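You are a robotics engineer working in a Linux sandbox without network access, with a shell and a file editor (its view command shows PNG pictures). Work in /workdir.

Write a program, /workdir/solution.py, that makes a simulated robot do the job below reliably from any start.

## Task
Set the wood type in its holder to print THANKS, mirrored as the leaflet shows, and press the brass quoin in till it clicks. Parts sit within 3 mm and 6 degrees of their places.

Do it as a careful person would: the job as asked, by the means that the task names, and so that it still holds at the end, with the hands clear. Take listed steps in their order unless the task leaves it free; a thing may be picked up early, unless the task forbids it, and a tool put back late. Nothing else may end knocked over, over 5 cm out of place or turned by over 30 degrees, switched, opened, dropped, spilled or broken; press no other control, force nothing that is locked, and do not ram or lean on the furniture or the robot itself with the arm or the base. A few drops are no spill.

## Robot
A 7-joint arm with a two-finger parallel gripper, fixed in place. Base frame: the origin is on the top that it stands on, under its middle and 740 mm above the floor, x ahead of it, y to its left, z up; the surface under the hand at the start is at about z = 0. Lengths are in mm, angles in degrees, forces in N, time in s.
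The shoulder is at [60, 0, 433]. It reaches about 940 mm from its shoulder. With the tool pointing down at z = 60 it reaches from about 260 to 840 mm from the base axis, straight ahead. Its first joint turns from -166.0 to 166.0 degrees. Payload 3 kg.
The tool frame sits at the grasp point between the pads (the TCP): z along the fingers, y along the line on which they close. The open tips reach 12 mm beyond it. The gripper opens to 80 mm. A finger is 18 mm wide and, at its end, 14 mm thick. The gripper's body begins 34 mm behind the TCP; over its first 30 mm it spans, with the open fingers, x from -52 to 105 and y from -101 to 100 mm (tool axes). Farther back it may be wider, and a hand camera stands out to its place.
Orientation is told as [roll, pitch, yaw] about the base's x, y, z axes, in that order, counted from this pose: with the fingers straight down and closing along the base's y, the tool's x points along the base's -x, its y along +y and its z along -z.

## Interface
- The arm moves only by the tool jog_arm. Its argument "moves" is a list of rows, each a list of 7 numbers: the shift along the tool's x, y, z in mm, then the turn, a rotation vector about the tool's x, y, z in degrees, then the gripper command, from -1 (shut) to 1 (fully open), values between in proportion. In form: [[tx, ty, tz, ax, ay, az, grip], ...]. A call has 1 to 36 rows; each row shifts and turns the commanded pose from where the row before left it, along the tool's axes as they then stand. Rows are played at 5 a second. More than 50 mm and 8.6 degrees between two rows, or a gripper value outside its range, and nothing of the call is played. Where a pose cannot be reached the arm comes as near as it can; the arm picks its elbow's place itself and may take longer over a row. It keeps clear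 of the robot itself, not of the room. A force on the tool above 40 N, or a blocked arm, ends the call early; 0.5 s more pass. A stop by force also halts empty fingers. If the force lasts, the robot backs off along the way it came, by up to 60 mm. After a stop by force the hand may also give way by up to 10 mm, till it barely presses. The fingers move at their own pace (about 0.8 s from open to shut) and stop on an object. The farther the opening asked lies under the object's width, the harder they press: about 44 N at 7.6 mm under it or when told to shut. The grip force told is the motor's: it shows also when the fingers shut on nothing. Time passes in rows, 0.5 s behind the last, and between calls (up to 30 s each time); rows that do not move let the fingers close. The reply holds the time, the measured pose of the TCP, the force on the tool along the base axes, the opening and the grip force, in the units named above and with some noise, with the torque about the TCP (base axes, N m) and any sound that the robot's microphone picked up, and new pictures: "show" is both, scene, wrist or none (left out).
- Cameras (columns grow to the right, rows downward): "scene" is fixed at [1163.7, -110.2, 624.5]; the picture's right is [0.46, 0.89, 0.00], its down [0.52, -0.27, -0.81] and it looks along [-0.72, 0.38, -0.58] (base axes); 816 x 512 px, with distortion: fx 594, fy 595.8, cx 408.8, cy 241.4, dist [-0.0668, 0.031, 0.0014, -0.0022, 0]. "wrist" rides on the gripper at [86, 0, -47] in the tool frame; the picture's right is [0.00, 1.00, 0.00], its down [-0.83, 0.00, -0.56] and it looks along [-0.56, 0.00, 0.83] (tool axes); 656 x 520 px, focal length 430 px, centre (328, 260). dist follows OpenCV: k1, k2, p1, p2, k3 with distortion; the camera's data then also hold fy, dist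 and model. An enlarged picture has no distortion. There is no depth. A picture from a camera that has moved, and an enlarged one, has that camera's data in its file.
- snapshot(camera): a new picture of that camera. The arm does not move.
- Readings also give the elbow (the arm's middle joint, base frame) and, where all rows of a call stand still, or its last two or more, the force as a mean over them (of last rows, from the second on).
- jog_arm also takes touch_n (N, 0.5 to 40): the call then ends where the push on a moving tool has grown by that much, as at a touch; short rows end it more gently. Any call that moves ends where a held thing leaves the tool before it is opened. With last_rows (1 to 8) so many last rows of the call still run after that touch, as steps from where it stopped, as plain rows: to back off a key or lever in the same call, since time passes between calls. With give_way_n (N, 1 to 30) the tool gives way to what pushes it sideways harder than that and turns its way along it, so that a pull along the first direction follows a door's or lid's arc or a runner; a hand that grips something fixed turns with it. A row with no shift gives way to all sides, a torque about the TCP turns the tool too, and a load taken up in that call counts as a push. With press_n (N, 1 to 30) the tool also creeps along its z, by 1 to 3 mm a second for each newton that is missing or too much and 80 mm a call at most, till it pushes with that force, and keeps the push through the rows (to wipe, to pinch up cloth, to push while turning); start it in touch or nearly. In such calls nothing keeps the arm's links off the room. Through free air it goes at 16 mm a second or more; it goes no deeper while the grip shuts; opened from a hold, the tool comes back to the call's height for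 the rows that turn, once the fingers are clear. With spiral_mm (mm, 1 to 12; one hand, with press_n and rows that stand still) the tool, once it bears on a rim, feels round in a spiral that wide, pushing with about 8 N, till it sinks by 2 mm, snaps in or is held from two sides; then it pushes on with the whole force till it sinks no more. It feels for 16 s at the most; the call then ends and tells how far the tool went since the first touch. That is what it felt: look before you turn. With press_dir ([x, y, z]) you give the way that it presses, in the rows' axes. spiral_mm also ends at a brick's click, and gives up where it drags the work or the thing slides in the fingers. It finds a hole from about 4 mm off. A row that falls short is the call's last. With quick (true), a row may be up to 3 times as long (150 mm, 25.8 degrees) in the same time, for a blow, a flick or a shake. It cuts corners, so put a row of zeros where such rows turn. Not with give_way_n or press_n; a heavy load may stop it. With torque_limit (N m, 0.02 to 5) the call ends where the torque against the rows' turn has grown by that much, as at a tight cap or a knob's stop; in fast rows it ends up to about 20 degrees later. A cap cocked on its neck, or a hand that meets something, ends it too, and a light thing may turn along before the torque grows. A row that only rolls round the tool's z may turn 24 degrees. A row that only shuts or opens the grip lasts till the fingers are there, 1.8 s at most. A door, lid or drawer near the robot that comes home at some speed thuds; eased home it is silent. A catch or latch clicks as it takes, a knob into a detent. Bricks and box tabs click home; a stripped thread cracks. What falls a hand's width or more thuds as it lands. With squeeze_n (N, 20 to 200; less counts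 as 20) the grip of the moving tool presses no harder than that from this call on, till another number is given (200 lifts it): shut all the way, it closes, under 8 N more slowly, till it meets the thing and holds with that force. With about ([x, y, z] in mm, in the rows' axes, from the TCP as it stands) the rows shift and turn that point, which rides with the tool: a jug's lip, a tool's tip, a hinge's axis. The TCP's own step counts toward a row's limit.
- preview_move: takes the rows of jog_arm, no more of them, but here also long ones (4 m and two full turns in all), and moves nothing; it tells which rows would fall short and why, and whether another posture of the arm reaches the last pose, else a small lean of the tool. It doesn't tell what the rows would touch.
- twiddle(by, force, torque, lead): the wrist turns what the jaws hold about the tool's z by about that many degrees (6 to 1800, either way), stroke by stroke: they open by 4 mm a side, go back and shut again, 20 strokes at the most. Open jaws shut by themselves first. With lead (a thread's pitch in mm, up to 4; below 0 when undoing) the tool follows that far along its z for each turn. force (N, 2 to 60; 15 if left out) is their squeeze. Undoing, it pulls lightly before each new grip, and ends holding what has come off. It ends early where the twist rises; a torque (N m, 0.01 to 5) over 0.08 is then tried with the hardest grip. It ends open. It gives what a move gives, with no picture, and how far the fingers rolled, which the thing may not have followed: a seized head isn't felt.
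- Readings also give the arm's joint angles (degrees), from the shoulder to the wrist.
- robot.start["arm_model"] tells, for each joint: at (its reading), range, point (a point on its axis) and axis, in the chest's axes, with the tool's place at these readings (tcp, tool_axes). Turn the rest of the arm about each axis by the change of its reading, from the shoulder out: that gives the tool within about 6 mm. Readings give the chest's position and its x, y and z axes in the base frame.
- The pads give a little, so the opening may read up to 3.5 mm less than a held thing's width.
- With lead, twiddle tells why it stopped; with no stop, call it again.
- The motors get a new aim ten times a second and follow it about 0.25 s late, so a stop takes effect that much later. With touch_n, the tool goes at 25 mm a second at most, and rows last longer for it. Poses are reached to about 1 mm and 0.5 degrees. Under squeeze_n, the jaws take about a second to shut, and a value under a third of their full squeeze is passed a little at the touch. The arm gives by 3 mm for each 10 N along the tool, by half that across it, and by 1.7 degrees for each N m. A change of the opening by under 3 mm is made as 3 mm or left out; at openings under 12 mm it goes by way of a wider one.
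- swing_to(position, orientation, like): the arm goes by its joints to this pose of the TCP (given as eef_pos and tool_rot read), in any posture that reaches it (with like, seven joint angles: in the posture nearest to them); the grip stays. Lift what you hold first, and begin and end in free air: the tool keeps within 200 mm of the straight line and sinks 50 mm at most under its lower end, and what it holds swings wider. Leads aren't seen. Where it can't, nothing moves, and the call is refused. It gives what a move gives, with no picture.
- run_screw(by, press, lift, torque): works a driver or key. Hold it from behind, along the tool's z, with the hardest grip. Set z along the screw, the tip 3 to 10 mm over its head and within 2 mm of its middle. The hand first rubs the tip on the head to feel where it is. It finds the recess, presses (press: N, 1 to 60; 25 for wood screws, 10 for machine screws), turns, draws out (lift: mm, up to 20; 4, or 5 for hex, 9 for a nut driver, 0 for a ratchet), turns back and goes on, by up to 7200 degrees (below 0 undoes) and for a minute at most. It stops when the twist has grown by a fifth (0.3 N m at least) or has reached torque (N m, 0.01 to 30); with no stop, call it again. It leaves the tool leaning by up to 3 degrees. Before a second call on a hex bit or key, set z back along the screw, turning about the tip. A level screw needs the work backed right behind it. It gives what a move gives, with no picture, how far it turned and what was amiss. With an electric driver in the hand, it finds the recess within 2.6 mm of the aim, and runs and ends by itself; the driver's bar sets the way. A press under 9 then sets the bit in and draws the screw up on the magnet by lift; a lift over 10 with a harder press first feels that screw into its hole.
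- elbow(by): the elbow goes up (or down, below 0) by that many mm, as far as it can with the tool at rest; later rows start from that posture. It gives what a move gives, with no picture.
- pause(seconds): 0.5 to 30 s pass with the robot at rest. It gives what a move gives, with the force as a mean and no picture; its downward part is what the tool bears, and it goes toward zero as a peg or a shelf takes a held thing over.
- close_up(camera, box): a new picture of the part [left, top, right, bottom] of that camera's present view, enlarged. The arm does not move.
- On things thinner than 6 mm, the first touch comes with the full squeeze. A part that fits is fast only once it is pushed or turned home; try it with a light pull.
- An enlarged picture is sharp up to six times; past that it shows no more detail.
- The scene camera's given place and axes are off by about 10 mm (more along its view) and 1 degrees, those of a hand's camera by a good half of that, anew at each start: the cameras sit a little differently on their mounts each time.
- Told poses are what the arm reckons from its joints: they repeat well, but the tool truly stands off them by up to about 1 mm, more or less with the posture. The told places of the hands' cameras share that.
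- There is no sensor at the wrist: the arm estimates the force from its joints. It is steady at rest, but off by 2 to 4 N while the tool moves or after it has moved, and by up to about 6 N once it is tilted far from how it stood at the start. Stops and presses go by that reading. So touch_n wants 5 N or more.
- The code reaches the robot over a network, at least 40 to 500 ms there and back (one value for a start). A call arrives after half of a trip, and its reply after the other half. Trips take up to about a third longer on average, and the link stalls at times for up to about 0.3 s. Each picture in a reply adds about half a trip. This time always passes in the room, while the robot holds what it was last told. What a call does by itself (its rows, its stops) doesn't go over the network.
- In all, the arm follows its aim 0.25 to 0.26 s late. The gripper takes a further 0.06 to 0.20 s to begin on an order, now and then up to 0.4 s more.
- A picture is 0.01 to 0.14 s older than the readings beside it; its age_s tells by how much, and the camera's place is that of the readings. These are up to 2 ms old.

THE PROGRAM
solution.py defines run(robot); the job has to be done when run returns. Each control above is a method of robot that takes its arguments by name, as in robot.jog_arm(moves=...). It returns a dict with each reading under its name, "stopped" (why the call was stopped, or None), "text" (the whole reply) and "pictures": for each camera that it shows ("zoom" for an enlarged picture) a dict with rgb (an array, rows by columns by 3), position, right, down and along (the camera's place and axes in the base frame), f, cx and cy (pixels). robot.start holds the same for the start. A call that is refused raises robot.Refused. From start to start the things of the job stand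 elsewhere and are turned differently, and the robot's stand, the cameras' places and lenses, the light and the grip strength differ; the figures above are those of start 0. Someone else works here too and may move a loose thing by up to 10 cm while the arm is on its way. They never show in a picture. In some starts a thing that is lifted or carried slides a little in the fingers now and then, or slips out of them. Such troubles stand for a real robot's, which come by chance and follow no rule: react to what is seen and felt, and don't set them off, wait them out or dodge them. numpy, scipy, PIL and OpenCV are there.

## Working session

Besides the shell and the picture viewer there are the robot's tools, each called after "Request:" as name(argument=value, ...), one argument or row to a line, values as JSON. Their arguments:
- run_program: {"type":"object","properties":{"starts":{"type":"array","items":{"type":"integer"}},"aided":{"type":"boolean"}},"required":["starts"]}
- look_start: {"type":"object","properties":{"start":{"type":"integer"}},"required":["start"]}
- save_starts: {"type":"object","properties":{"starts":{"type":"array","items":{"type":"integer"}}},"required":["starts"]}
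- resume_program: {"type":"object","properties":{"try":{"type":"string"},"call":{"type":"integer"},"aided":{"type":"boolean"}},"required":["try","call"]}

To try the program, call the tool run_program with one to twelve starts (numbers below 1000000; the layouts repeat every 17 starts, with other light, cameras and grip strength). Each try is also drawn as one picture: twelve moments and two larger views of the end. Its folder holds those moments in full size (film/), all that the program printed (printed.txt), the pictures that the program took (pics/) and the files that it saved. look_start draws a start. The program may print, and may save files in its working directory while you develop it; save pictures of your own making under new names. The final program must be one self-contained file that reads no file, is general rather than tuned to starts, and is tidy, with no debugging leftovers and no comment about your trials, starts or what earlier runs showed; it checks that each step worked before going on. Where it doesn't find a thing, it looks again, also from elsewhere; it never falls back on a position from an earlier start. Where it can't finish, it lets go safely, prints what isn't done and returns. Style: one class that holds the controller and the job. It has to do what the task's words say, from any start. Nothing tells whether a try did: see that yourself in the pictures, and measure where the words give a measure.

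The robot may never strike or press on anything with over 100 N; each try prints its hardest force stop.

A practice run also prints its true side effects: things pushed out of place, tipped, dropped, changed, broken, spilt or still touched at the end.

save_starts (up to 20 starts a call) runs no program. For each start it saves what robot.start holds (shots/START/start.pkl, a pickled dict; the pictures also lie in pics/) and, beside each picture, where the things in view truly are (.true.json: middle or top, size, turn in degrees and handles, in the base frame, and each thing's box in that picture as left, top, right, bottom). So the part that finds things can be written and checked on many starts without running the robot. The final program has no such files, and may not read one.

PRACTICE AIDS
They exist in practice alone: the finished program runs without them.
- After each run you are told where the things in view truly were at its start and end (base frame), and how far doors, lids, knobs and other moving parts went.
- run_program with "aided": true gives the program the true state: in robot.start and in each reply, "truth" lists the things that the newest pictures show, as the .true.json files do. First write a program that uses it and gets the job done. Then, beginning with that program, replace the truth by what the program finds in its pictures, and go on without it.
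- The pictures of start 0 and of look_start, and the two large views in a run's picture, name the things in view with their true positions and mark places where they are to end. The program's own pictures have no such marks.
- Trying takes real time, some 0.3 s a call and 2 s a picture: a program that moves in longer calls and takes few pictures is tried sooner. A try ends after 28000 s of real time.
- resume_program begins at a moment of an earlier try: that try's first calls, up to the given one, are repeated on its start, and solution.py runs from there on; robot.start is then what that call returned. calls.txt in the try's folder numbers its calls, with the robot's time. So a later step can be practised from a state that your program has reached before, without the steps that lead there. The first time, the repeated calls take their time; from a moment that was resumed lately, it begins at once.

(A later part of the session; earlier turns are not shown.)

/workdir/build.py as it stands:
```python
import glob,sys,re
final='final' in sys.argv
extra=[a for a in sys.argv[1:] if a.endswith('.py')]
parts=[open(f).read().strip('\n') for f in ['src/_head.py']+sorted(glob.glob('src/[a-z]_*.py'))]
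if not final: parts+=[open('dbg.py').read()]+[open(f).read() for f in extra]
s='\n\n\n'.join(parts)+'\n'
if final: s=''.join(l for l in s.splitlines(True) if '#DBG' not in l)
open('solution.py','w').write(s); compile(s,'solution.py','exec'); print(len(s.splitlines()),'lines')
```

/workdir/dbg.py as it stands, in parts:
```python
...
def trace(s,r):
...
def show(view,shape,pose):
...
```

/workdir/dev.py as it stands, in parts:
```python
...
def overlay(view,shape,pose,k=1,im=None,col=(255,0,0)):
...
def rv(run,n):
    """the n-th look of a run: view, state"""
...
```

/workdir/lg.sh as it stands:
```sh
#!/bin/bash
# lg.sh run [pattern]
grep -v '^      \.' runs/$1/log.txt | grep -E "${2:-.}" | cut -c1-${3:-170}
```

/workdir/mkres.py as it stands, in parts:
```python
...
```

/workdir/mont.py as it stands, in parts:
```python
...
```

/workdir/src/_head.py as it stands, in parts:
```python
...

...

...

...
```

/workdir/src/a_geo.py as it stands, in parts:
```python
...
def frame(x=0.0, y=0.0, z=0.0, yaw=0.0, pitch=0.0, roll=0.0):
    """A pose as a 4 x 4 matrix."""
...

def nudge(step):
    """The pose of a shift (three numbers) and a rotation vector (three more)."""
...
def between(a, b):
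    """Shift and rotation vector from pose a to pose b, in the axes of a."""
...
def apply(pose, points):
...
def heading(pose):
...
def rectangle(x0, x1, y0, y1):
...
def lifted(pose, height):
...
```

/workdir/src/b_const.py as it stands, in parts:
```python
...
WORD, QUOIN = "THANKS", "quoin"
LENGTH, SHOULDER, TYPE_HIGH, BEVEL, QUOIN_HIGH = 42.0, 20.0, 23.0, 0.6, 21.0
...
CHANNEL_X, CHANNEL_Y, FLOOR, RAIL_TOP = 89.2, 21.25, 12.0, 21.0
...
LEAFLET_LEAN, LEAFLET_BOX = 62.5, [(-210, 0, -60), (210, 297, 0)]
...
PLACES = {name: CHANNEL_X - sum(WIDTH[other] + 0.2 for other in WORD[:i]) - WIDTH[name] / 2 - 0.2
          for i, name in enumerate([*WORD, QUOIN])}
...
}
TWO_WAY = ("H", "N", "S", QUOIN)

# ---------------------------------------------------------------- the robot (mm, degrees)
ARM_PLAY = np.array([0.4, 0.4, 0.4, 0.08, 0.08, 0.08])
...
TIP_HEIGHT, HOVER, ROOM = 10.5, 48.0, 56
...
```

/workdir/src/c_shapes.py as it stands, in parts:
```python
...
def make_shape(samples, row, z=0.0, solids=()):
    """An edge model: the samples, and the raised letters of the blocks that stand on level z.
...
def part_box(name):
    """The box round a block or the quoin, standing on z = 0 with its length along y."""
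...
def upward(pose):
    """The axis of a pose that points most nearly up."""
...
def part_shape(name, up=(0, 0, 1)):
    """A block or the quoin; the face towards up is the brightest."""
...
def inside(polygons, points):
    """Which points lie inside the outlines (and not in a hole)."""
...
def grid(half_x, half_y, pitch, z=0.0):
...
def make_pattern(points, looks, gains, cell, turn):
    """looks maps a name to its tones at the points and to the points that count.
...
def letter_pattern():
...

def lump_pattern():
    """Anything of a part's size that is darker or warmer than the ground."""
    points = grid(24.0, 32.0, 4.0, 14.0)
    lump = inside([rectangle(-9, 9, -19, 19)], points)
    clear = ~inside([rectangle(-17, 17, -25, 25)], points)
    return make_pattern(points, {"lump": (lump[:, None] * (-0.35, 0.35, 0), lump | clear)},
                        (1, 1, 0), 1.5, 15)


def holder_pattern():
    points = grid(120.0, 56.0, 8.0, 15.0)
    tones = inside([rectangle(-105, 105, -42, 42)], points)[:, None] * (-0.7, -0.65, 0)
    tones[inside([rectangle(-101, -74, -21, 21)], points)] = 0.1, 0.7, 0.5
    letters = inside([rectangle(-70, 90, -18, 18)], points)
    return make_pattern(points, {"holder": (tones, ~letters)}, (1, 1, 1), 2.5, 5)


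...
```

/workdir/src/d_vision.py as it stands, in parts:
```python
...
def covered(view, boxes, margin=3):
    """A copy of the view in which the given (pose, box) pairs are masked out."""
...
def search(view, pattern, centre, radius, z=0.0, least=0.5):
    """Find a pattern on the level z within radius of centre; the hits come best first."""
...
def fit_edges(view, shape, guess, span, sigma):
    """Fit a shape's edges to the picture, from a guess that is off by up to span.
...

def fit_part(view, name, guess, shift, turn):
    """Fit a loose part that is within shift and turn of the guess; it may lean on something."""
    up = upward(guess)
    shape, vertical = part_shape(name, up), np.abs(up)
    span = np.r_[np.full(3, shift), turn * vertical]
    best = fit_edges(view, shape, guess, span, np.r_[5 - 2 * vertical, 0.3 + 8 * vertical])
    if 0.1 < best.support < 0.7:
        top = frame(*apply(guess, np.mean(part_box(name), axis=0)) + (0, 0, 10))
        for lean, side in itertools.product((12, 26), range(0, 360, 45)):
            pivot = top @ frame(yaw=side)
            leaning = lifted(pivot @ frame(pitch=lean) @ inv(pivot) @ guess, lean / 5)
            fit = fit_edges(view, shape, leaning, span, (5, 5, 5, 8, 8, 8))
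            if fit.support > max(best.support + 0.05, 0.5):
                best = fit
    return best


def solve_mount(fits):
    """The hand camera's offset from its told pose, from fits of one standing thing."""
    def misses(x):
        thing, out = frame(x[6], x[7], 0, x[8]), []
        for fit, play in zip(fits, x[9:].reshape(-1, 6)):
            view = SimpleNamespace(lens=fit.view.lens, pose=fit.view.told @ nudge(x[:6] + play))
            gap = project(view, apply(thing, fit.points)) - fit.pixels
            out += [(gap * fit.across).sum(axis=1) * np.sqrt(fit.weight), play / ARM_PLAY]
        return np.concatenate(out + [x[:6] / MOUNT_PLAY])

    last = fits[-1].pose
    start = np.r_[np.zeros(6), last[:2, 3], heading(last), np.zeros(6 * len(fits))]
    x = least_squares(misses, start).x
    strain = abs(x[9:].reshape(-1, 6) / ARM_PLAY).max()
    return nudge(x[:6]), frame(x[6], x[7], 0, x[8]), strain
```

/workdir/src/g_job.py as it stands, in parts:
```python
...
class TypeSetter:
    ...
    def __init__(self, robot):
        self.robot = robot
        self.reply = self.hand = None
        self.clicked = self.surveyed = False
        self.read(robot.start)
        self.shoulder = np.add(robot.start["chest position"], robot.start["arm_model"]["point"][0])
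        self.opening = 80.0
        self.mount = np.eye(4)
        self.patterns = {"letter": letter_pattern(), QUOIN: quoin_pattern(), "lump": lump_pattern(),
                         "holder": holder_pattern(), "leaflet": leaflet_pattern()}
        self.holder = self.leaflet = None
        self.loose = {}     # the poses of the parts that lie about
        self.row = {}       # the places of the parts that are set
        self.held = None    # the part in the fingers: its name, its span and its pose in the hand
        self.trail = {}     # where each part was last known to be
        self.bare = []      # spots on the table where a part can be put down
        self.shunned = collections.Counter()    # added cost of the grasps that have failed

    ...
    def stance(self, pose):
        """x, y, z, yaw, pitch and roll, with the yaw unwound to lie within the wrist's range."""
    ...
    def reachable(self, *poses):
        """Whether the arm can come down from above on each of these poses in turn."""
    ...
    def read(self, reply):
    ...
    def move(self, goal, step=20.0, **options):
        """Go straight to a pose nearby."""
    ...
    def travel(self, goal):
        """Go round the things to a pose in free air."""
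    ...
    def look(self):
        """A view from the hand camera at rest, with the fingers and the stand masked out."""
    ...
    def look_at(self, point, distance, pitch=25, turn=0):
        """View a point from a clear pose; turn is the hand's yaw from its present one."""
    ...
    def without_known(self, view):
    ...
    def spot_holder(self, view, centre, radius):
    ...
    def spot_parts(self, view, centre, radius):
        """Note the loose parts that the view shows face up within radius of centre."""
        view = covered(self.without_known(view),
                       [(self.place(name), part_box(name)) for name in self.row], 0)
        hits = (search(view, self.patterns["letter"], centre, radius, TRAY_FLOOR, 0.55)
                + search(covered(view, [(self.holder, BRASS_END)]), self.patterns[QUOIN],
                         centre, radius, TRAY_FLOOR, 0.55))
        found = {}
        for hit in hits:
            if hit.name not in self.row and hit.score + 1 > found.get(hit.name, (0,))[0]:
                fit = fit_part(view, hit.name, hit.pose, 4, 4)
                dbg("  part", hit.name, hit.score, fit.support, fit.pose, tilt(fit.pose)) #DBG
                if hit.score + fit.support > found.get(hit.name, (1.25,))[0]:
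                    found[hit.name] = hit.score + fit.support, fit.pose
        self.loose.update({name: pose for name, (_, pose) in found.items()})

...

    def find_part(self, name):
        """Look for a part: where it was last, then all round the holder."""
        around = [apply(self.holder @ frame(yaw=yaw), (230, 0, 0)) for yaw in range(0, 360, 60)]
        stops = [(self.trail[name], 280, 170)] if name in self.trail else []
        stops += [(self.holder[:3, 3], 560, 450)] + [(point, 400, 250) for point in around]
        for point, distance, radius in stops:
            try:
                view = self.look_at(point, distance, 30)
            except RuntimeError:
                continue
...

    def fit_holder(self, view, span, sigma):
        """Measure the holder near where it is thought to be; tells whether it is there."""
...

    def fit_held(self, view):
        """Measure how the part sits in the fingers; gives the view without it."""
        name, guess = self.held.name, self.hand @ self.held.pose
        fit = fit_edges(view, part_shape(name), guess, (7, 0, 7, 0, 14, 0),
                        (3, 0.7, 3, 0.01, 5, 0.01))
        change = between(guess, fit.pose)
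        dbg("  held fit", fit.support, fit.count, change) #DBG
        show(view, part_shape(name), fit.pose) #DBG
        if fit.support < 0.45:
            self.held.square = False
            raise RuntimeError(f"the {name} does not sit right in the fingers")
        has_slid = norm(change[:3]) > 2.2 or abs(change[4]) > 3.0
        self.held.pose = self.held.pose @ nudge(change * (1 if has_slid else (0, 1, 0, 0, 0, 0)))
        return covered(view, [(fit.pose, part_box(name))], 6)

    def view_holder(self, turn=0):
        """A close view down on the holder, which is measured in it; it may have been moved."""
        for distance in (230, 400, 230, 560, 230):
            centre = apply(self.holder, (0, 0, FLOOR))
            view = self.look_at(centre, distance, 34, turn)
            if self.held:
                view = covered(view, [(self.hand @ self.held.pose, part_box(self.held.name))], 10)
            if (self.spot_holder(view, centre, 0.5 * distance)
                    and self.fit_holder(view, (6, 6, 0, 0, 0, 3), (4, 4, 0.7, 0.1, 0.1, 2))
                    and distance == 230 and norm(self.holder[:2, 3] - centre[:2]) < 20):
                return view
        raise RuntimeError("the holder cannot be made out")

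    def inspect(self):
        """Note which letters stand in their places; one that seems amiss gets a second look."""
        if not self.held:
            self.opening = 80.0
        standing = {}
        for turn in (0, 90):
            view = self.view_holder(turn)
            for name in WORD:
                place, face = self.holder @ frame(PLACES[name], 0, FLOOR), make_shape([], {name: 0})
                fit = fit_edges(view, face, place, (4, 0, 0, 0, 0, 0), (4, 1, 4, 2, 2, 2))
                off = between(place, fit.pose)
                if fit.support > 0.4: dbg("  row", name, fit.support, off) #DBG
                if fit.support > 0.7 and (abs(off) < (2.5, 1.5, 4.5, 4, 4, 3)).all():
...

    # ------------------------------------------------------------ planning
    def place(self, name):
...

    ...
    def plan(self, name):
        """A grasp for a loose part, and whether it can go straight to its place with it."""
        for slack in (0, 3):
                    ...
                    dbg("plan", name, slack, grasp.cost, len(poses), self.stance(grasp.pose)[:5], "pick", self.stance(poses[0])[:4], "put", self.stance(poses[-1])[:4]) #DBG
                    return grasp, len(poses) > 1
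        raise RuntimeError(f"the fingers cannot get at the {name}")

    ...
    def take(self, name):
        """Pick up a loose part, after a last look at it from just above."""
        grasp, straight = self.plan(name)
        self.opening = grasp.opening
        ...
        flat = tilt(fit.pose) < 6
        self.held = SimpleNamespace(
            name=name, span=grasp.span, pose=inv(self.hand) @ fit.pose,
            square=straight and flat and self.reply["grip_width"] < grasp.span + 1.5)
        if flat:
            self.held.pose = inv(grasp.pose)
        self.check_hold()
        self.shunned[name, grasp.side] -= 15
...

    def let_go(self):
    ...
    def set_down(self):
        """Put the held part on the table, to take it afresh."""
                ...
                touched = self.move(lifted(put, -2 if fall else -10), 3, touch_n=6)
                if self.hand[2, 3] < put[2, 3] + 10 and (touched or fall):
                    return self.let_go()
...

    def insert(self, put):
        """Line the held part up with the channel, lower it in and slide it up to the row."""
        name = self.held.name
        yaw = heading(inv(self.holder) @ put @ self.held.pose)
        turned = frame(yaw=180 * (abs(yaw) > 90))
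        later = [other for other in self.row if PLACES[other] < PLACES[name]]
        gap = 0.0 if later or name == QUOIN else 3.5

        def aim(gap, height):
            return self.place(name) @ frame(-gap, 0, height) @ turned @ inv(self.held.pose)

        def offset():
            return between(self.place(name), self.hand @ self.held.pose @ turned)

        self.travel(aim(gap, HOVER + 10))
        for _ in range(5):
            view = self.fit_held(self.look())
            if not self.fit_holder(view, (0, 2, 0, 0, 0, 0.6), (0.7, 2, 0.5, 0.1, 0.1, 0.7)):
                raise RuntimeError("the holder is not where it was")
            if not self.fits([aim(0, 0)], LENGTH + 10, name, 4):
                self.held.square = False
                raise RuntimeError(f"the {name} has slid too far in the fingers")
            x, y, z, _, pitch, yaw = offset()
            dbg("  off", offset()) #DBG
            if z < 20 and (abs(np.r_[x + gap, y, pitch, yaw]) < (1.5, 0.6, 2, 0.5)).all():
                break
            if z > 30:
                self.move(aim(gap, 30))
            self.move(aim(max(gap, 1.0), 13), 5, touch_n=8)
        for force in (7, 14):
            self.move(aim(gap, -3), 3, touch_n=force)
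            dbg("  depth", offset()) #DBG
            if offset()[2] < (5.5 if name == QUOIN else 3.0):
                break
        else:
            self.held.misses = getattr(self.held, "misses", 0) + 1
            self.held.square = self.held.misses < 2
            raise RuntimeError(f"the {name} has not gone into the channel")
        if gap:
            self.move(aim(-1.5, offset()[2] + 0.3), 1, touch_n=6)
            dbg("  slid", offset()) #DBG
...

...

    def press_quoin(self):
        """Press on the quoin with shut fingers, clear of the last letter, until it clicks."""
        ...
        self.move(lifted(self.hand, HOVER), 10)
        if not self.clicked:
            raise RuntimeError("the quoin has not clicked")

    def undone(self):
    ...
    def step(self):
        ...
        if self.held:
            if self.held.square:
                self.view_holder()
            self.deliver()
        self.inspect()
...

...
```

View /tmp/a.png

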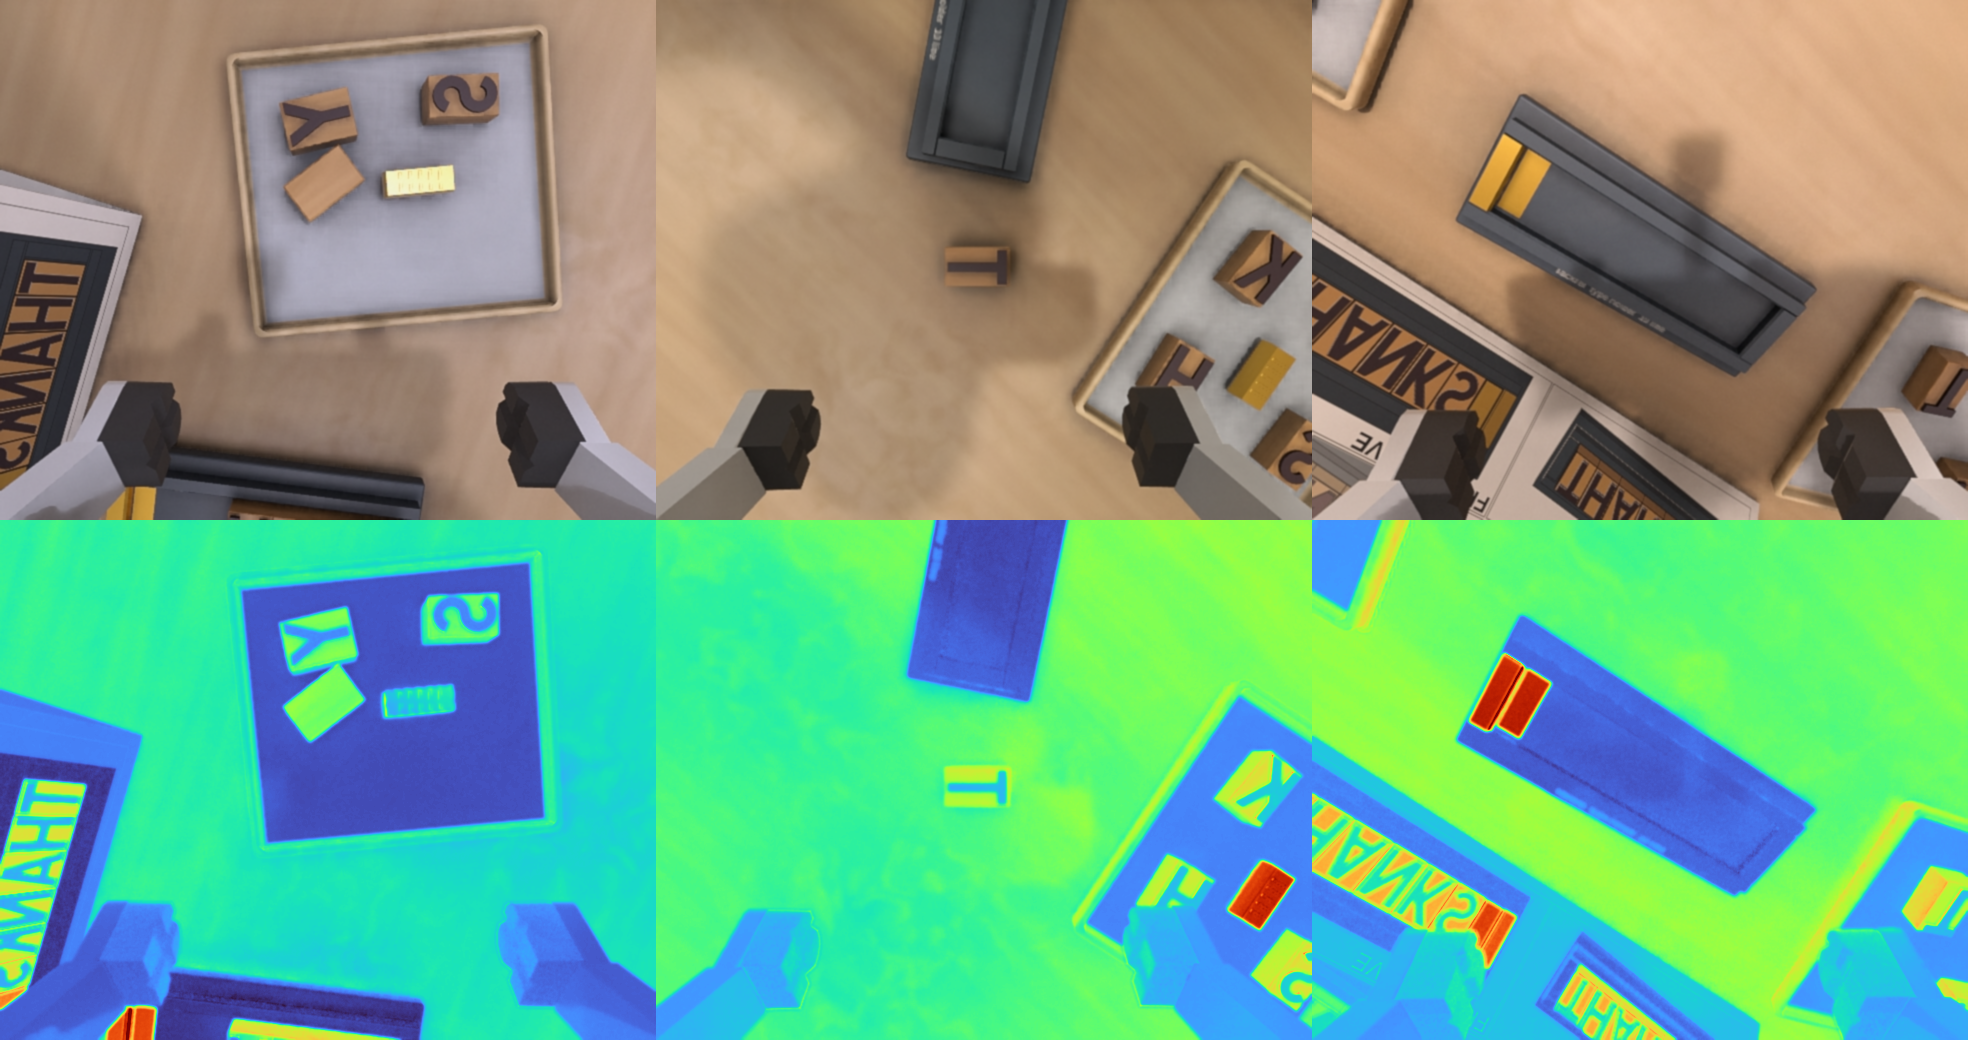

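```bash
cd /workdir && cp -r src src_014 && python3 - <<'E'
import re
def sub(f,a,b):
    s=open(f).read(); assert s.count(a)==1,(f,a,s.count(a)); open(f,'w').write(s.replace(a,b))
def cut(f,a,z,b):
    s=open(f).read(); i=s.index(a); j=s.index(z,i); open(f,'w').write(s[:i]+b+s[j:])
C,D,G='src/c_shapes.py','src/d_vision.py','src/g_job.py'
cut(C,'def lump_pattern','def holder_pattern','''def lump_pattern():
    """Bare wood of a block's size, lying or on end, which is warmer than the ground."""
    points = grid(24.0, 32.0, 4.0, 14.0)
    looks = {}
    for name, half in (("lying", 19), ("on end", 11)):
        wood = inside([rectangle(-9, 9, -half, half)], points)
        clear = ~inside([rectangle(-17, 17, -half - 6, half + 6)], points)
        looks[name] = wood[:, None] * (0, 0.2, 0), wood | clear
    return make_pattern(points, looks, (0, 1, 0), 1.5, 15)


''')
cut(D,'def fit_part','def solve_mount','''def fit_level(view, name, guess, shift, turn):
    """Fit a part that rests as the guess does and is within shift and turn of it."""
    vertical = np.abs(upward(guess))
    return fit_edges(view, part_shape(name, upward(guess)), guess,
                     np.r_[np.full(3, shift), turn * vertical],
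                     np.r_[5 - 2 * vertical, 0.3 + 8 * vertical])


def fit_part(view, name, guess, shift, turn):
    """The same for a part that may also lean on something."""
    best = fit_level(view, name, guess, shift, turn)
    if 0.1 < best.support < 0.7:
        up = upward(guess)
        top = frame(*apply(guess, np.mean(part_box(name), axis=0)) + (0, 0, 10))
        for lean, side in itertools.product((12, 26), range(0, 360, 45)):
            pivot = top @ frame(yaw=side)
            leaning = lifted(pivot @ frame(pitch=lean) @ inv(pivot) @ guess, lean / 5)
            fit = fit_edges(view, part_shape(name, up), leaning,
                            np.r_[np.full(3, shift), turn * np.abs(up)], (5, 5, 5, 8, 8, 8))
            if fit.support > max(best.support + 0.05, 0.5):
                best = fit
    return best


def fit_lump(view, name, middle):
    """The best fits of a part that lies round a point on any of its faces."""
    fits = [fit_level(view, name, frame(*middle, yaw) @ turn @ inv(BODY), 8, 10)
            for turn in (frame(roll=180), frame(pitch=90), frame(roll=90))
            for yaw in range(0, 180, 20)]
    best = []
    for fit in sorted(fits, key=lambda fit: -fit.support):
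        if all(abs(fit.pose[:3, :3].T @ other.pose[:3, :3]).trace() < 2.97 for other in best):
            best.append(fit)
    return best[:4]


def fit_tipped(views, name, guesses):
    """Settle by views from two sides which guess is right, and where the part's face is.

    Gives the pose and its mean support.
    """
    options = []
    for guess in guesses:
        for first in views:
            body = fit_part(first, name, guess, 8, 6).pose @ BODY
            for turn in (frame(), frame(yaw=180), frame(pitch=180), frame(roll=180)):
                pose = body @ turn @ inv(BODY)
                fits = [fit_edges(view, part_shape(name, upward(pose)), pose, (1.5, 1.5, 1.5, 0, 0, 0),
                                  (0.5, 0.5, 0.5, 1, 1, 1)) for view in views]
                options.append((sum(fit.count * (fit.support - 0.4) for fit in fits),
                                np.mean([fit.support for fit in fits]), pose))
    for o in sorted(options, key=lambda option: -option[0])[:5]: dbg("    option", o[0], o[1], o[2] @ BODY, upward(o[2]), np.degrees(np.arccos(abs(o[2][2, :3]).max()))) #DBG
    _, support, pose = max(options, key=lambda option: option[0])
    return pose, support


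''')
sub('src/b_const.py','TWO_WAY = ("H", "N", "S", QUOIN)\n','TWO_WAY = ("H", "N", "S", QUOIN)\nBODY = frame(z=SHOULDER / 2)    # the middle of a part, its letter left aside\n')
cut(G,'    def find_part','    def fit_holder','''    def spot_tipped(self, name, view, centre, radius):
        """Look for a part that has fallen and may lie on any face."""
        known = [(self.place(other), part_box(other)) for other in self.row]
        known += [(pose, part_box(other)) for other, pose in self.loose.items()]
        lumps = search(covered(self.without_known(view), known, 0),
                       self.patterns[QUOIN if name == QUOIN else "lump"], centre, radius, 3.0, 0.4)
        rough = [fit_lump(view, name, apply(lump.pose, (0, 0, 14))) for lump in lumps[:4]]
        dbg("  lumps", *[f"{l.score:.2f} {l.pose[:2, 3].round()} {f[0].support:.2f};" for l, f in zip(lumps, rough)]) #DBG
        for fits in sorted(rough, key=lambda fits: -fits[0].support)[:2]:
            if fits[0].support < 0.4:
                break
            middle = (fits[0].pose @ BODY)[:3, 3]
            views = [self.look_at(middle, 190, 5, turn) for turn in (0, 150)]
            self.spot_parts(views[0], middle, 60)
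            if name == QUOIN:
                self.loose.pop(name, None)
            pose, support = fit_tipped(views, name, [fit.pose for fit in fits])
            for view in views[1:]: show(view, part_shape(name, upward(pose)), pose) #DBG
            if support > 0.5 and all(norm((pose @ BODY - other @ BODY)[:3, 3]) > 12
                                     for other in self.loose.values()):
                self.loose[name] = pose
            if name in self.loose:
                return

    def find_part(self, name):
        """Look for a part: where it was last, then all round the holder."""
        around = [apply(self.holder @ frame(yaw=yaw), (230, 0, 0)) for yaw in range(0, 360, 60)]
        stops = [(self.trail[name], 280, 170)] if name in self.trail else []
        stops += [(self.holder[:3, 3], 560, 450)] + [(point, 380, 250) for point in around]
        for point, distance, radius in stops:
            with contextlib.suppress(RuntimeError):
                view = self.look_at(point, distance, 30)
                self.spot_parts(view, point, radius)
                # The quoin looks much the same on any face.
                if name in self.trail and (name == QUOIN or name not in self.loose):
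                    self.loose.pop(name, None)
                    self.spot_tipped(name, view, point, radius)
            if name in self.loose:
                return
        raise RuntimeError(f"the {name} is nowhere to be seen")

''')
cut(G,'    def fit_held','    # ------------------------------------------------------------ planning','''    def fit_held(self, view):
        """Measure how the part sits in the fingers; gives the view without it."""
        name, guess = self.held.name, self.hand @ self.held.pose
        fit, slid = (fit_edges(view, part_shape(name), guess, span, (3, 0.7, 3, 0.01, 4, 0.01))
                     for span in (np.zeros(6), (8, 0, 9, 0, 14, 0)))
        dbg("  held fit", fit.support, slid.support, fit.count, between(guess, fit.pose), between(guess, slid.pose)) #DBG
        if slid.support > fit.support + 0.12:
            fit = slid
        show(view, part_shape(name), fit.pose) #DBG
        if fit.support < 0.42:
            self.held.tries = 0
            raise RuntimeError(f"the {name} does not sit right in the fingers")
        change = between(guess, fit.pose)
        has_slid = norm(change[:3]) > 2.2 or abs(change[4]) > 4.0
        self.held.pose = self.held.pose @ nudge(change * (1 if has_slid else (0, 1, 0, 0, 0, 0)))
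        return covered(view, [(fit.pose, part_box(name))], 6)

    def view_holder(self, turn):
        """A close view down on the holder, which is measured in it; it may have been moved."""
        for distance in (230, 400, 230, 560, 230):
            centre = apply(self.holder, (0, 0, FLOOR))
            view = self.look_at(centre, distance, 34, turn)
            spans = (6, 6, 0, 0, 0, 3), (4, 4, 0.7, 0.1, 0.1, 2)
            if ((self.fit_holder(view, *spans) or self.spot_holder(view, centre, 0.5 * distance)
                 and self.fit_holder(view, *spans))
                    and distance == 230 and norm(self.holder[:2, 3] - centre[:2]) < 20):
                return view
        raise RuntimeError("the holder cannot be made out")

    def inspect(self):
        """Note which letters stand in their places; one that seems amiss gets a second look.

        A letter may stand a little short, since the next one will push it home.
        """
        self.opening = 80.0
        standing = {}
        for turn in (0, 90):
            view = self.view_holder(turn)
            for name in WORD:
                place, face = self.holder @ frame(PLACES[name], 0, FLOOR), make_shape([], {name: 0})
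                fit = fit_edges(view, face, place @ frame(-2), (5, 0, 0, 0, 0, 0), (4, 1, 4, 2, 2, 2))
                off = between(place, fit.pose)
                if fit.support > 0.4: dbg("  row", name, fit.support, off) #DBG
                if (fit.support > 0.7 and (-2.2 if name == WORD[-1] else -7) < off[0] < 2.5
                        and (abs(off[1:]) < (1.5, 4.5, 4, 4, 3)).all()):
                    show(view, face, fit.pose) #DBG
                    standing[name] = PLACES[name] + off[0]
                    self.trail[name] = place[:3, 3]
                    self.loose.pop(name, None)
            if set(self.row) <= {*standing, QUOIN}:
                break
        self.row = {**standing, **{name: at for name, at in self.row.items() if name == QUOIN}}

''')
sub(G,'''        self.held = SimpleNamespace(
            name=name, span=grasp.span, pose=inv(self.hand) @ fit.pose,
            square=straight and flat and self.reply["grip_width"] < grasp.span + 1.5)
        if flat:
            self.held.pose = inv(grasp.pose)
''','''        square = straight and flat and self.reply["grip_width"] < grasp.span + 1.5
        self.held = SimpleNamespace(name=name, span=grasp.span, tries=2 if square else 0,
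                                    pose=inv(grasp.pose) if flat else inv(self.hand) @ fit.pose)
''')
sub(G,"put[2, 3] + 10 and (touched or fall)","put[2, 3] + 13 and (touched or fall)")
cut(G,'    def insert','    def press_quoin','''    def insert(self, put):
        """Line the held part up with the channel, lower it in and slide it up to the row."""
        name = self.held.name
        yaw = heading(inv(self.holder) @ put @ self.held.pose)
        turned = frame(yaw=180 * (abs(yaw) > 90))
        gap = 3.5 + max([0, *(PLACES[other] - at for other, at in self.row.items())])
        if name == QUOIN or any(PLACES[other] < PLACES[name] for other in self.row):
            gap = 0.0

        def aim(gap, height):
            return self.place(name) @ frame(-gap, 0, height) @ turned @ inv(self.held.pose)

        def offset():
            return between(self.place(name), self.hand @ self.held.pose @ turned)

        self.travel(aim(gap, HOVER + 5))
        view = self.fit_held(self.look())
        if not self.fit_holder(view, (0, 2, 0, 0, 0, 0.6), (0.7, 2, 0.5, 0.1, 0.1, 0.7)):
            raise RuntimeError("the holder is not where it was")
        # A part that has slid up is let go a little above the floor, with the tips on the rails.
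        rest = next((z for z in (0, 2, 4) if self.fits([aim(0, z)], LENGTH + 10, name, 4)), None)
        if rest is None:
            self.held.tries = 0
            raise RuntimeError(f"the {name} has slid too far in the fingers")
        self.move(aim(gap, 28))
        for _ in range(4):
            self.move(aim(max(gap, 1.0), 13), 5, touch_n=8)
            dbg("  off", offset()) #DBG
            if (abs(offset()[[1, 5]]) < (0.5, 0.4)).all():
                break
        for force, depth in ((7, 5.5 if name == QUOIN else 3.0 + rest), (14, 6.5)):
            self.move(aim(gap, -3), 3, touch_n=force)
            dbg("  depth", rest, offset()) #DBG
            if offset()[2] < min(depth, 6.5):
                break
        else:
            raise RuntimeError(f"the {name} has not gone into the channel")
        for _ in range(2):
            if gap and offset()[0] < -0.8:
                self.move(aim(-3, offset()[2] + 0.5), 1, touch_n=6)
                dbg("  slid", offset()) #DBG
        self.row[name] = PLACES[name]
        self.let_go()

    def deliver(self):
        """Set the held part in its place, or put it down if that cannot be done as it is held."""
        puts = self.puts(self.held.name, self.held.pose, 2.0) if self.held.tries > 0 else []
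        self.held.tries -= 1
        for put in sorted(puts, key=lambda put: abs(self.stance(put) - self.stance(self.hand))[3]):
            if self.reachable(put):
                return self.insert(put)
        self.set_down()

''')
sub(G,'''            if self.held.square:
                self.view_holder()
''','')
sub(G,'''        if not self.clicked:
            raise RuntimeError("the quoin has not clicked")''','''        if not self.clicked:
            del self.row[QUOIN]
            raise RuntimeError("the quoin has not clicked")''')
sub(G,"        self.held = None    # the part in the fingers: its name, its span and its pose in the hand","        self.held = None    # the part in the fingers: name, span, pose in the hand, tries left")
E
python3 build.py; cat >> dev.py <<'E'
def dbg(*a): print(*[(np.round(v[:3,3],1) if getattr(v,'shape',0)==(4,4) else round(v,2) if isinstance(v,float) else v) for v in a])
E
cat > tt.py <<'E'
from dev import *
import time
v,st=rv('014_start3',31)
L=search(v,letter_pattern(),(642,320),170,6,.55)
known=[(h.pose,part_box(h.name)) for h in L if h.score>.75]+[(st.leaflet@frame(roll=LEAFLET_LEAN),LEAFLET_BOX)]
t=time.time(); lumps=search(covered(v,known,0),lump_pattern(),(642,320),170,3,.4); print(time.time()-t)
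for l in lumps[:5]:
    t=time.time(); F=fit_lump(v,'K',apply(l.pose,(0,0,14)))
    dbg(l.name,l.score,l.pose,time.time()-t)
    for f in F: dbg('   ',f.support,f.count,f.pose@BODY,np.array(upward(f.pose)))
E
python3 tt.py
```

```text
1390 lines
0.554973840713501
lying 0.9712628 [705.  282.5   3. ] 1.47
    0.46 129 [709.  286.5  17.1] [-0. -0. -1.]
    0.41 118 [705.7 285.6  17.1] [-1. -0. -0.]
    0.31 129 [713.1 295.9  16.7] [ 0.  0. -1.]
    0.26 99 [707.2 292.7  17. ] [0. 1. 0.]
lying 0.91281956 [679.5 339.5   3. ] 1.27
    0.78 107 [684.  339.8  14.7] [ 0.  0. -1.]
    0.5 103 [676.7 342.3  17.2] [0. 1. 0.]
    0.49 99 [674.6 344.8  17.6] [-0.  1.  0.]
    0.46 109 [682.9 337.1  16.9] [-1. -0.  0.]
on end 0.7260599 [762. 263.   3.] 1.44
    0.68 129 [760.4 276.1  15.6] [-0. -0. -1.]
    0.4 129 [770.2 271.7  16.5] [ 0. -0. -1.]
    0.37 112 [759.9 268.9  15.8] [0. 1. 0.]
    0.3 114 [757.5 269.7  16.8] [-0.  1.  0.]
on end 0.72048193 [751.5 287.    3. ] 1.46
    0.67 129 [760.2 276.2  16.2] [-0. -0. -1.]
    0.38 112 [754.2 285.6  17.3] [ 0.  1. -0.]
    0.36 118 [757.6 276.6  18.6] [-1. -0.  0.]
    0.35 129 [748.4 280.5  17. ] [-0. -0. -1.]
on end 0.5937711 [721.5 359.    3. ] 1.4
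    0.77 107 [718.3 354.   16.8] [-0.  0. -1.]
    0.5 99 [720.9 364.6  17.4] [-0. -0. -1.]
    0.48 110 [722.6 356.7  15.7] [-1.  0. -0.]
    0.4 99 [712.3 362.6  16.3] [ 0.  1. -0.]
```

```bash
cd /workdir && python3 - <<'E'
f='src/g_job.py'; s=open(f).read()
a=s.index("            spans = (6, 6"); b=s.index("                    and distance == 230")
s=s[:a]+'''            if (self.spot_holder(view, centre, 0.5 * distance)
                    and self.fit_holder(view, (6, 6, 0, 0, 0, 3), (4, 4, 0.7, 0.1, 0.1, 2))
'''+s[b:]
open(f,'w').write(s)
E
grep -n '24[89]\.' runs/014_start3/calls.txt; python3 mkres.py 014_start3 30; python3 build.py res.py; grep -o "s.trail=.*" res.py | cut -c1-400
```

```text
185:185 248.4 s jog_arm
186:186 248.6 s preview_move
1399 lines
s.trail={'T':np.array([469.4084206550092, 233.38665514462812, 12.410062184508602]),'H':np.array([464.54150437143414, 259.13064717944417, 12.410062184508602]),'A':np.array([459.210187679121, 287.3311270038419, 12.410062184508602]),'N':np.array([453.78599090506026, 316.022904386156, 12.410062184508602]),'K':np.array([642.3, 320.3, 0.0])}
```

Request:
resume_program(
  try="014_start3",
  call=185,
)

```text
start 3: the program ran to its end; ended at 570 s after 201 calls; force stops 0; side effects: none; picture: runs/018_start3/film.png
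truly, at the start (base frame, mm): iron type holder middle [455.0, 310.0, 11.0], turned -79.0 degrees; letter t block middle [220.0, 182.0, 18.0], turned -5.0 degrees; letter h block middle [671.0, 240.0, 18.0], turned 25.0 degrees; letter a block middle [237.0, 265.0, 18.0], turned -16.0 degrees; letter n block middle [165.0, 281.0, 18.0], turned -6.0 degrees; letter k block middle [642.0, 322.0, 18.0], turned 18.0 degrees; letter s block middle [759.0, 277.0, 18.0], turned 20.0 degrees; brass quoin middle [703.0, 286.0, 17.0], turned 23.0 degrees; wood type leaflet middle [418.0, 545.0, 133.0], turned 0.0 degrees; wood type tray middle [194.0, 230.0, 8.0], turned -10.0 degrees; letter e block middle [148.0, 197.0, 18.0], turned -13.0 degrees
truly, at the end (base frame, mm): iron type holder middle [455.0, 310.0, 11.0], turned -79.0 degrees; letter t block middle [470.0, 235.0, 24.0], turned -79.0 degrees; letter h block middle [464.0, 260.0, 24.0], turned 101.0 degrees; letter a block middle [459.0, 288.0, 24.0], turned -79.0 degrees; letter n block middle [454.0, 317.0, 24.0], turned 101.0 degrees; letter k block middle [449.0, 343.0, 24.0], turned -79.0 degrees; letter s block middle [444.0, 368.0, 24.0], turned 101.0 degrees; brass quoin middle [440.0, 390.0, 23.0], turned 101.0 degrees; wood type leaflet middle [418.0, 545.0, 133.0], turned 0.0 degrees; quoin tray middle [699.0, 297.0, 8.0], turned 23.0 degrees; letter y block middle [725.0, 363.0, 18.0], turned 32.0 degrees; wood type tray middle [194.0, 230.0, 8.0], turned -10.0 degrees; letter e block middle [148.0, 197.0, 18.0], turned -13.0 degrees
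THANKS is set and the quoin has clicked.
```

```bash
cd /workdir; ./lg.sh 018_start3 'lumps|option|plan|hover|set down|SETBACK|held|depth|slid|pressed|off' 175 | head -90
```

```text
248s p0    ! stopped in row 4: the held thing left the tool; the commanded pose is now the measured one  F [0.8, -0.2, -0.3] w 33.00
257s p2   lumps 0.99 [705. 283.] 0.44; 0.91 [680. 341.] 0.80; 0.71 [761. 266.] 0.71; 0.61 [749. 290.] 0.36;
278s p4     option 125.82 0.89 <683.4 339.9 19.2 y55.2> (np.float64(0.0), np.float64(-0.0), np.float64(-1.0)) 0.03
278s p4     option 125.82 0.89 <683.4 339.9 19.2 y-124.8> (np.float64(-0.0), np.float64(0.0), np.float64(-1.0)) 0.03
278s p4     option 125.56 0.89 <684.0 339.6 19.2 y-124.7> (np.float64(-0.0), np.float64(0.0), np.float64(-1.0)) 0.01
278s p4     option 125.16 0.89 <684.0 339.6 19.2 y55.3> (np.float64(0.0), np.float64(-0.0), np.float64(-1.0)) 0.01
278s p4     option 50.98 0.52 <683.4 339.9 19.2 y-124.8> (np.float64(-0.0), np.float64(-0.0), np.float64(1.0)) 0.03
278s p4 plan K 0 86.80 1 [-0.0 -9.2 24.4 -250.0 -15.0] pick [675.8 345.2 30.6 -14.8] put [675.8 345.2 30.6 -14.8]
294s p5   hover fit 0.74 131 [0.0 -0.2 -0.1 0.0 0.0 -0.2] <683.2 340.0 29.2 y55.4> 179.93
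300s p5 set down K [583.1 241.2 38.6 -30.0 61.0 -0.0] 0.00
320s p7   lumps 0.96 [575. 245.] 0.32; 0.45 [749. 209.] 0.34; 0.44 [697. 186.] 0.33; 0.42 [632. 207.] 0.20;
330s p8   lumps 0.99 [701. 282.] 0.56; 0.92 [577. 246.] 0.70; 0.91 [437. 394.] 0.75; 0.72 [151. 208.] 0.62;
349s p10     option -0.02 0.36 <428.5 381.3 24.0 y97.1> (np.float64(-0.0), np.float64(-1.0), np.float64(-0.0)) 26.83
349s p10     option -9.28 0.38 <439.0 396.6 12.0 y65.0> (np.float64(-1.0), np.float64(-0.0), np.float64(0.0)) 0.04
349s p10     option -12.93 0.37 <441.6 392.5 20.8 y-79.1> (np.float64(-0.0), np.float64(0.0), np.float64(-1.0)) 22.83
349s p10     option -13.24 0.37 <441.6 392.5 20.8 y100.9> (np.float64(0.0), np.float64(-0.0), np.float64(-1.0)) 22.83
349s p10     option -15.36 0.34 <439.0 396.6 12.0 y-115.0> (np.float64(1.0), np.float64(-0.0), np.float64(-0.0)) 0.04
374s p12     option 140.10 0.90 <575.4 245.0 21.0 y-120.2> (np.float64(0.0), np.float64(1.0), np.float64(0.0)) 0.04
374s p12     option 70.64 0.68 <575.4 245.0 21.0 y59.8> (np.float64(-0.0), np.float64(-1.0), np.float64(0.0)) 0.04
374s p12     option 52.98 0.60 <575.4 245.0 21.0 y-120.2> (np.float64(0.0), np.float64(-1.0), np.float64(-0.0)) 0.04
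374s p12     option 41.78 0.57 <575.4 245.0 21.0 y59.8> (np.float64(-0.0), np.float64(1.0), np.float64(-0.0)) 0.04
374s p12     option -4.36 0.39 <577.8 240.8 19.0 y-125.8> (np.float64(-0.0), np.float64(-1.0), np.float64(-0.0)) 26.73
374s p12 plan K 0 22.50 1 [0.0 0.0 43.4 -180.0 -15.0] pick [574.1 245.8 43.4 -30.2] put [574.1 245.8 43.4 -30.2]
393s p13   hover fit 0.82 182 [0.2 0.1 0.3 0.0 -0.1 -0.0] <583.7 240.0 21.1 y-120.3> 89.97
400s p13 set down K [591.7 242.7 28.0 0.0 52.0 0.0] 0.32
419s p15 plan K 0 0.00 1 [0.0 0.0 22.5 -180.0 0.0] pick [570.1 243.6 22.3 90.4] put [570.1 243.6 22.3 90.4]
430s p16   hover fit 0.90 185 [3.0 -0.5 0.8 0.1 -8.5 0.3] <569.5 242.1 0.3 y-89.4> 0.43
438s p16 set down K [571.5 243.7 22.7 90.0 1.0 0.0] 0.00
455s p18 plan K 0 0.00 2 [0.0 0.0 22.5 -180.0 0.0] pick [571.1 242.6 27.6 89.4] put [448.6 342.5 35.5 100.7]
462s p19   hover fit 0.92 185 [-0.3 -0.0 -4.4 0.0 -0.1 0.4] <571.1 243.0 0.6 y-90.2> 0.11
472s p20   held fit 0.56 0.70 128 [-2.0 -0.1 -0.7 -0.0 2.2 -0.0] [-1.6 -0.1 -0.8 -0.0 -0.4 -0.0]
475s p20   off [-3.9 -0.1 13.0 -0.3 0.1 -0.4]
476s p20   off [-4.1 0.0 12.8 0.5 0.2 0.1]
478s p20   depth 0 [-4.6 0.5 0.7 0.1 -0.1 0.1]
481s p20   slid [2.4 -0.2 1.5 0.1 0.0 0.2]
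488s p21 plan S 0 0.00 2 [0.0 0.0 22.5 -180.0 0.0] pick [759.4 275.8 28.3 20.2] put [444.0 367.5 34.6 100.7]
495s p22   hover fit 0.87 174 [-0.3 -0.6 0.5 0.0 -0.2 0.2] <759.5 276.5 6.3 y-159.6> 0.13
506s p23   held fit 0.70 0.70 118 [0.2 -0.1 -0.4 0.0 -0.7 0.0] [0.2 -0.1 -0.4 0.0 -0.7 0.0]
510s p23   off [-4.3 -0.1 14.2 -0.3 0.3 -0.1]
511s p23   depth 0 [-4.1 0.7 6.9 0.1 0.0 0.4]
513s p23   depth 0 [-4.8 0.5 0.1 0.0 0.1 -0.1]
515s p23   slid [0.1 0.1 0.5 0.2 0.2 -0.0]
523s p24 plan quoin 0 14.30 2 [-3.5 0.0 22.5 -180.0 0.0] pick [707.1 286.0 27.7 23.3] put [439.6 390.8 34.5 100.7]
530s p25   hover fit 1.00 91 [0.3 -0.6 1.3 0.0 0.0 0.0] <703.4 285.0 6.5 y-156.7> 0.12
541s p26   held fit 0.34 0.82 64 [0.0 -0.0 1.7 -0.0 4.3 -0.0] [1.9 -0.3 0.2 0.0 -0.0 -0.0]
544s p26   off [-1.2 0.2 13.4 0.0 0.0 -0.1]
546s p26   depth 0 [-1.6 0.2 2.3 -0.0 -0.1 -0.1]
565s p28   pressed 20 [0.4 0.4 0.3 0.0 0.0 -0.2]
```

View /workdir/runs/018_start3/film.png

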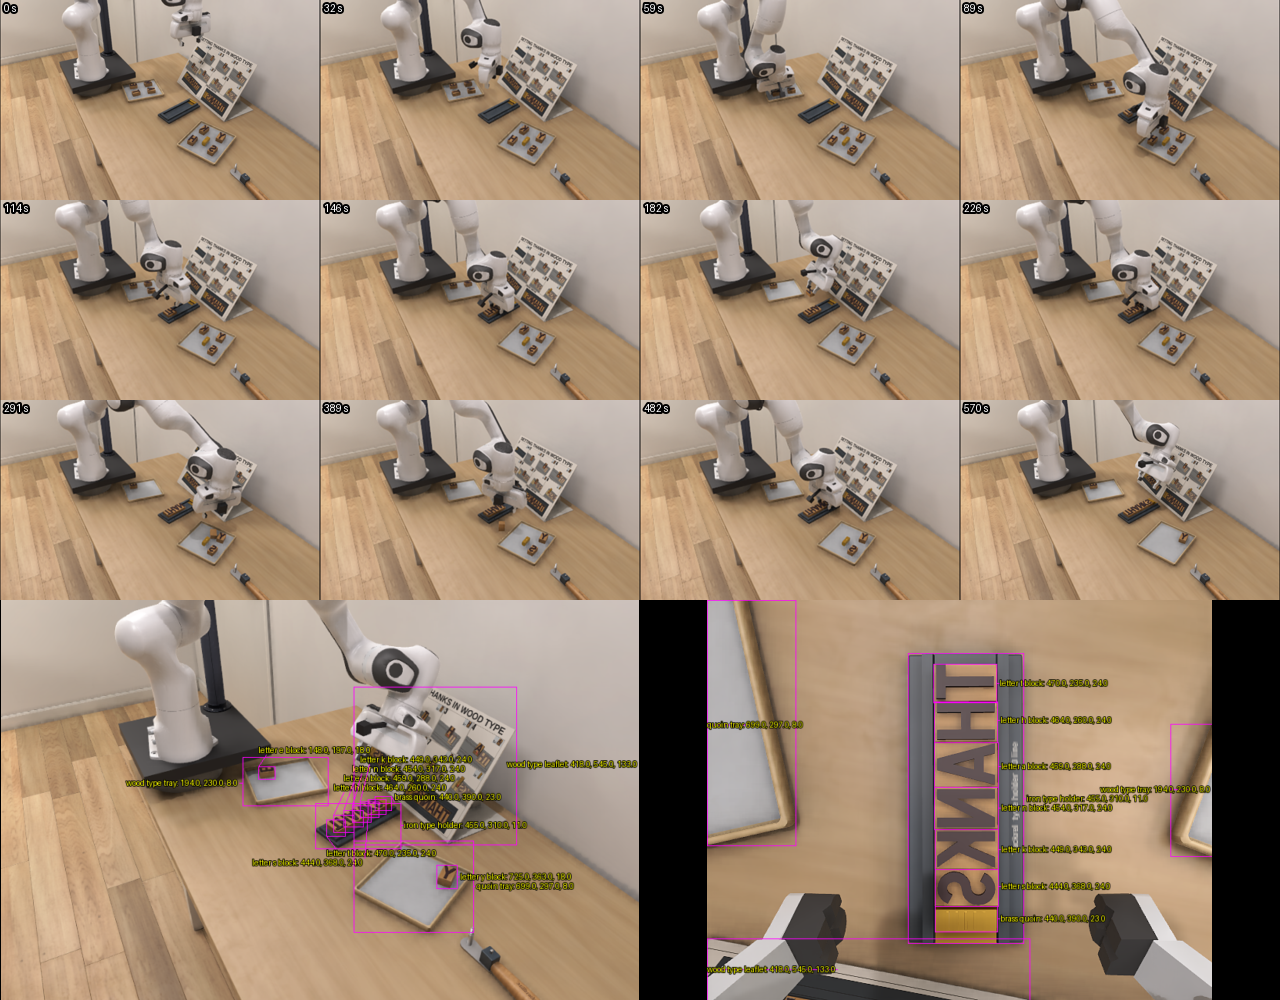

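```bash
cd /workdir && cat > ed.py <<'E'
def sub(f,a,b):
    s=open(f).read(); assert s.count(a)==1,(f,a,s.count(a)); open(f,'w').write(s.replace(a,b))
def cut(f,a,z,b):
    s=open(f).read(); assert s.count(a)==1,(f,a,s.count(a)); i=s.index(a); j=s.index(z,i); open(f,'w').write(s[:i]+b+s[j:])
A,B,C,D,E,G=['src/'+n+'.py' for n in ('a_geo','b_const','c_shapes','d_vision','e_hand','g_job')]
E
python3 - <<'E'
from ed import *
sub(C,"wood[:, None] * (0, 0.2, 0), wood | clear\n    return make_pattern(points, looks, (0, 1, 0), 1.5, 15)","wood[:, None] * (0, 0.2, -0.04), wood | clear\n    return make_pattern(points, looks, (0, 1, 2.5), 1.5, 15)")
cut(D,'def fit_level','def fit_lump','''def fit_level(view, name, guess, shift, turn):
    """Fit a part that lies flat on the face that the guess has down, within shift and turn."""
    up = upward(guess)
    slant = np.degrees(np.cross(guess[2, :3], up))
    return fit_edges(view, part_shape(name, up), guess @ BODY @ nudge([0, 0, 0, *-slant]) @ inv(BODY),
                     np.r_[np.full(3, shift), turn * np.abs(up)],
                     np.r_[5 - 2 * np.abs(up), 0.3 + 8 * np.abs(up)])


def fit_part(view, name, guess, shift, turn):
    """The same for a part that may also lean on something."""
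    best = fit_level(view, name, guess, shift, turn)
    if best.support < 0.7:
        up, top = upward(guess), frame(*(guess @ BODY)[:3, 3] + (0, 0, 10))
        pivots = [top @ frame(yaw=side) for side in range(0, 360, 45)]
        leanings = [lifted(pivot @ frame(pitch=lean) @ inv(pivot) @ best.pose, lean / 5)
                    for pivot in pivots for lean in (12, 26) if best.support > 0.1]
        fits = [fit_edges(view, part_shape(name, up), pose,
                          np.r_[np.full(3, shift), turn * np.abs(up)], (5, 5, 5, 8, 8, 8))
                for pose in [guess, *leanings]]
        leaning = max(fits, key=lambda fit: fit.support)
        if leaning.support > max(best.support + 0.1, 0.5):
            return leaning
    return best


''')
sub(G,"fit = fit_part(view, hit.name, hit.pose, 4, 4)","fit = fit_part(view, hit.name, hit.pose, 5, 4)")
cut(G,"        rough = [fit_lump","            middle = (fits[0]",'''        rough = [(lump.score, fit_lump(view, name, apply(lump.pose, (0, 0, 14))))
                 for lump in lumps[:4]]
        dbg("  lumps", *[f"{l.score:.2f} {l.pose[:2, 3].round()} {f[1][0].support:.2f};" for l, f in zip(lumps, rough)]) #DBG
        for score, fits in sorted(rough, key=lambda lump: -lump[0] - lump[1][0].support)[:2]:
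            if score + fits[0].support < 1.0:
                break
''')
sub(G,'''        """A grasp for a loose part, and whether it can go straight to its place with it."""''','''        """The best grasp for a loose part that the arm can reach."""''')
sub(G,"return grasp, len(poses) > 1","return grasp")
sub(G,"grasp, straight = self.plan(name)","grasp = self.plan(name)")
sub(G,"square = straight and flat","square = grasp.square and flat")
E
cat > tt.py <<'E'
from dev import *
g=frame(1,2,3,30,10,-7)@frame(pitch=90); up=upward(g); sl=np.degrees(np.cross(g[2,:3],up)); print(up,(g@nudge([0,0,0,*-sl]))[2,:3])
for n,c,r in ((2,(642,320),170),(7,(583,241),170),(8,(455,310),450)):
    v,st=rv('018_start3',n)
    known=[(st.leaflet@frame(roll=LEAFLET_LEAN),LEAFLET_BOX)]+[(p,part_box(k)) for k,p in st.loose.items()]+[(st.holder@frame(x,0,12),part_box(k)) for k,x in st.row.items()]
    print(n,list(st.loose),[(l.name,round(float(l.score),2),l.pose[:2,3].round().tolist()) for l in search(covered(v,known,0),lump_pattern(),c,r,3,.4)[:6]])
v,st=rv('018_start3',7); F=fit_lump(v,'K',(575,245,17))
ims=[overlay(v,part_shape('K',upward(f.pose)),f.pose,3)[600:1000,780:1180] for f in F]
for f in F: dbg(f.support,f.count,f.pose@BODY,np.array(upward(f.pose)))
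cv2.imwrite('/tmp/a.png',np.hstack(ims)[...,::-1])
E
python3 tt.py
```

```text
(np.float64(-1.0), np.float64(-0.0), np.float64(-0.0)) [-0.99999872 -0.00090965 -0.00131613]
2 ['Y', 'quoin'] [('lying', 0.86, [758.0, 275.0]), ('lying', 0.85, [705.0, 282.0]), ('lying', 0.77, [681.0, 341.0]), ('on end', 0.48, [723.0, 352.0]), ('lying', 0.41, [520.0, 281.0]), ('lying', 0.41, [514.0, 314.0])]
7 ['Y', 'quoin', 'S'] [('on end', 0.78, [574.0, 246.0]), ('lying', 0.4, [512.0, 307.0]), ('lying', 0.4, [626.0, 208.0])]
8 ['Y', 'quoin', 'S'] [('lying', 0.86, [706.0, 288.0]), ('lying', 0.85, [148.0, 196.0]), ('lying', 0.75, [575.0, 247.0]), ('on end', 0.49, [764.0, 262.0]), ('on end', 0.48, [752.0, 290.0]), ('lying', 0.45, [90.0, 214.0])]
0.32 48 [574.8 245.1  17.1] [0. 1. 0.]
0.25 48 [575.9 240.8  17.2] [0. 1. 0.]
0.23 68 [581.2 249.9  16.9] [-0.  0. -1.]
0.23 62 [578.5 251.6  17. ] [-1.  0.  0.]
```

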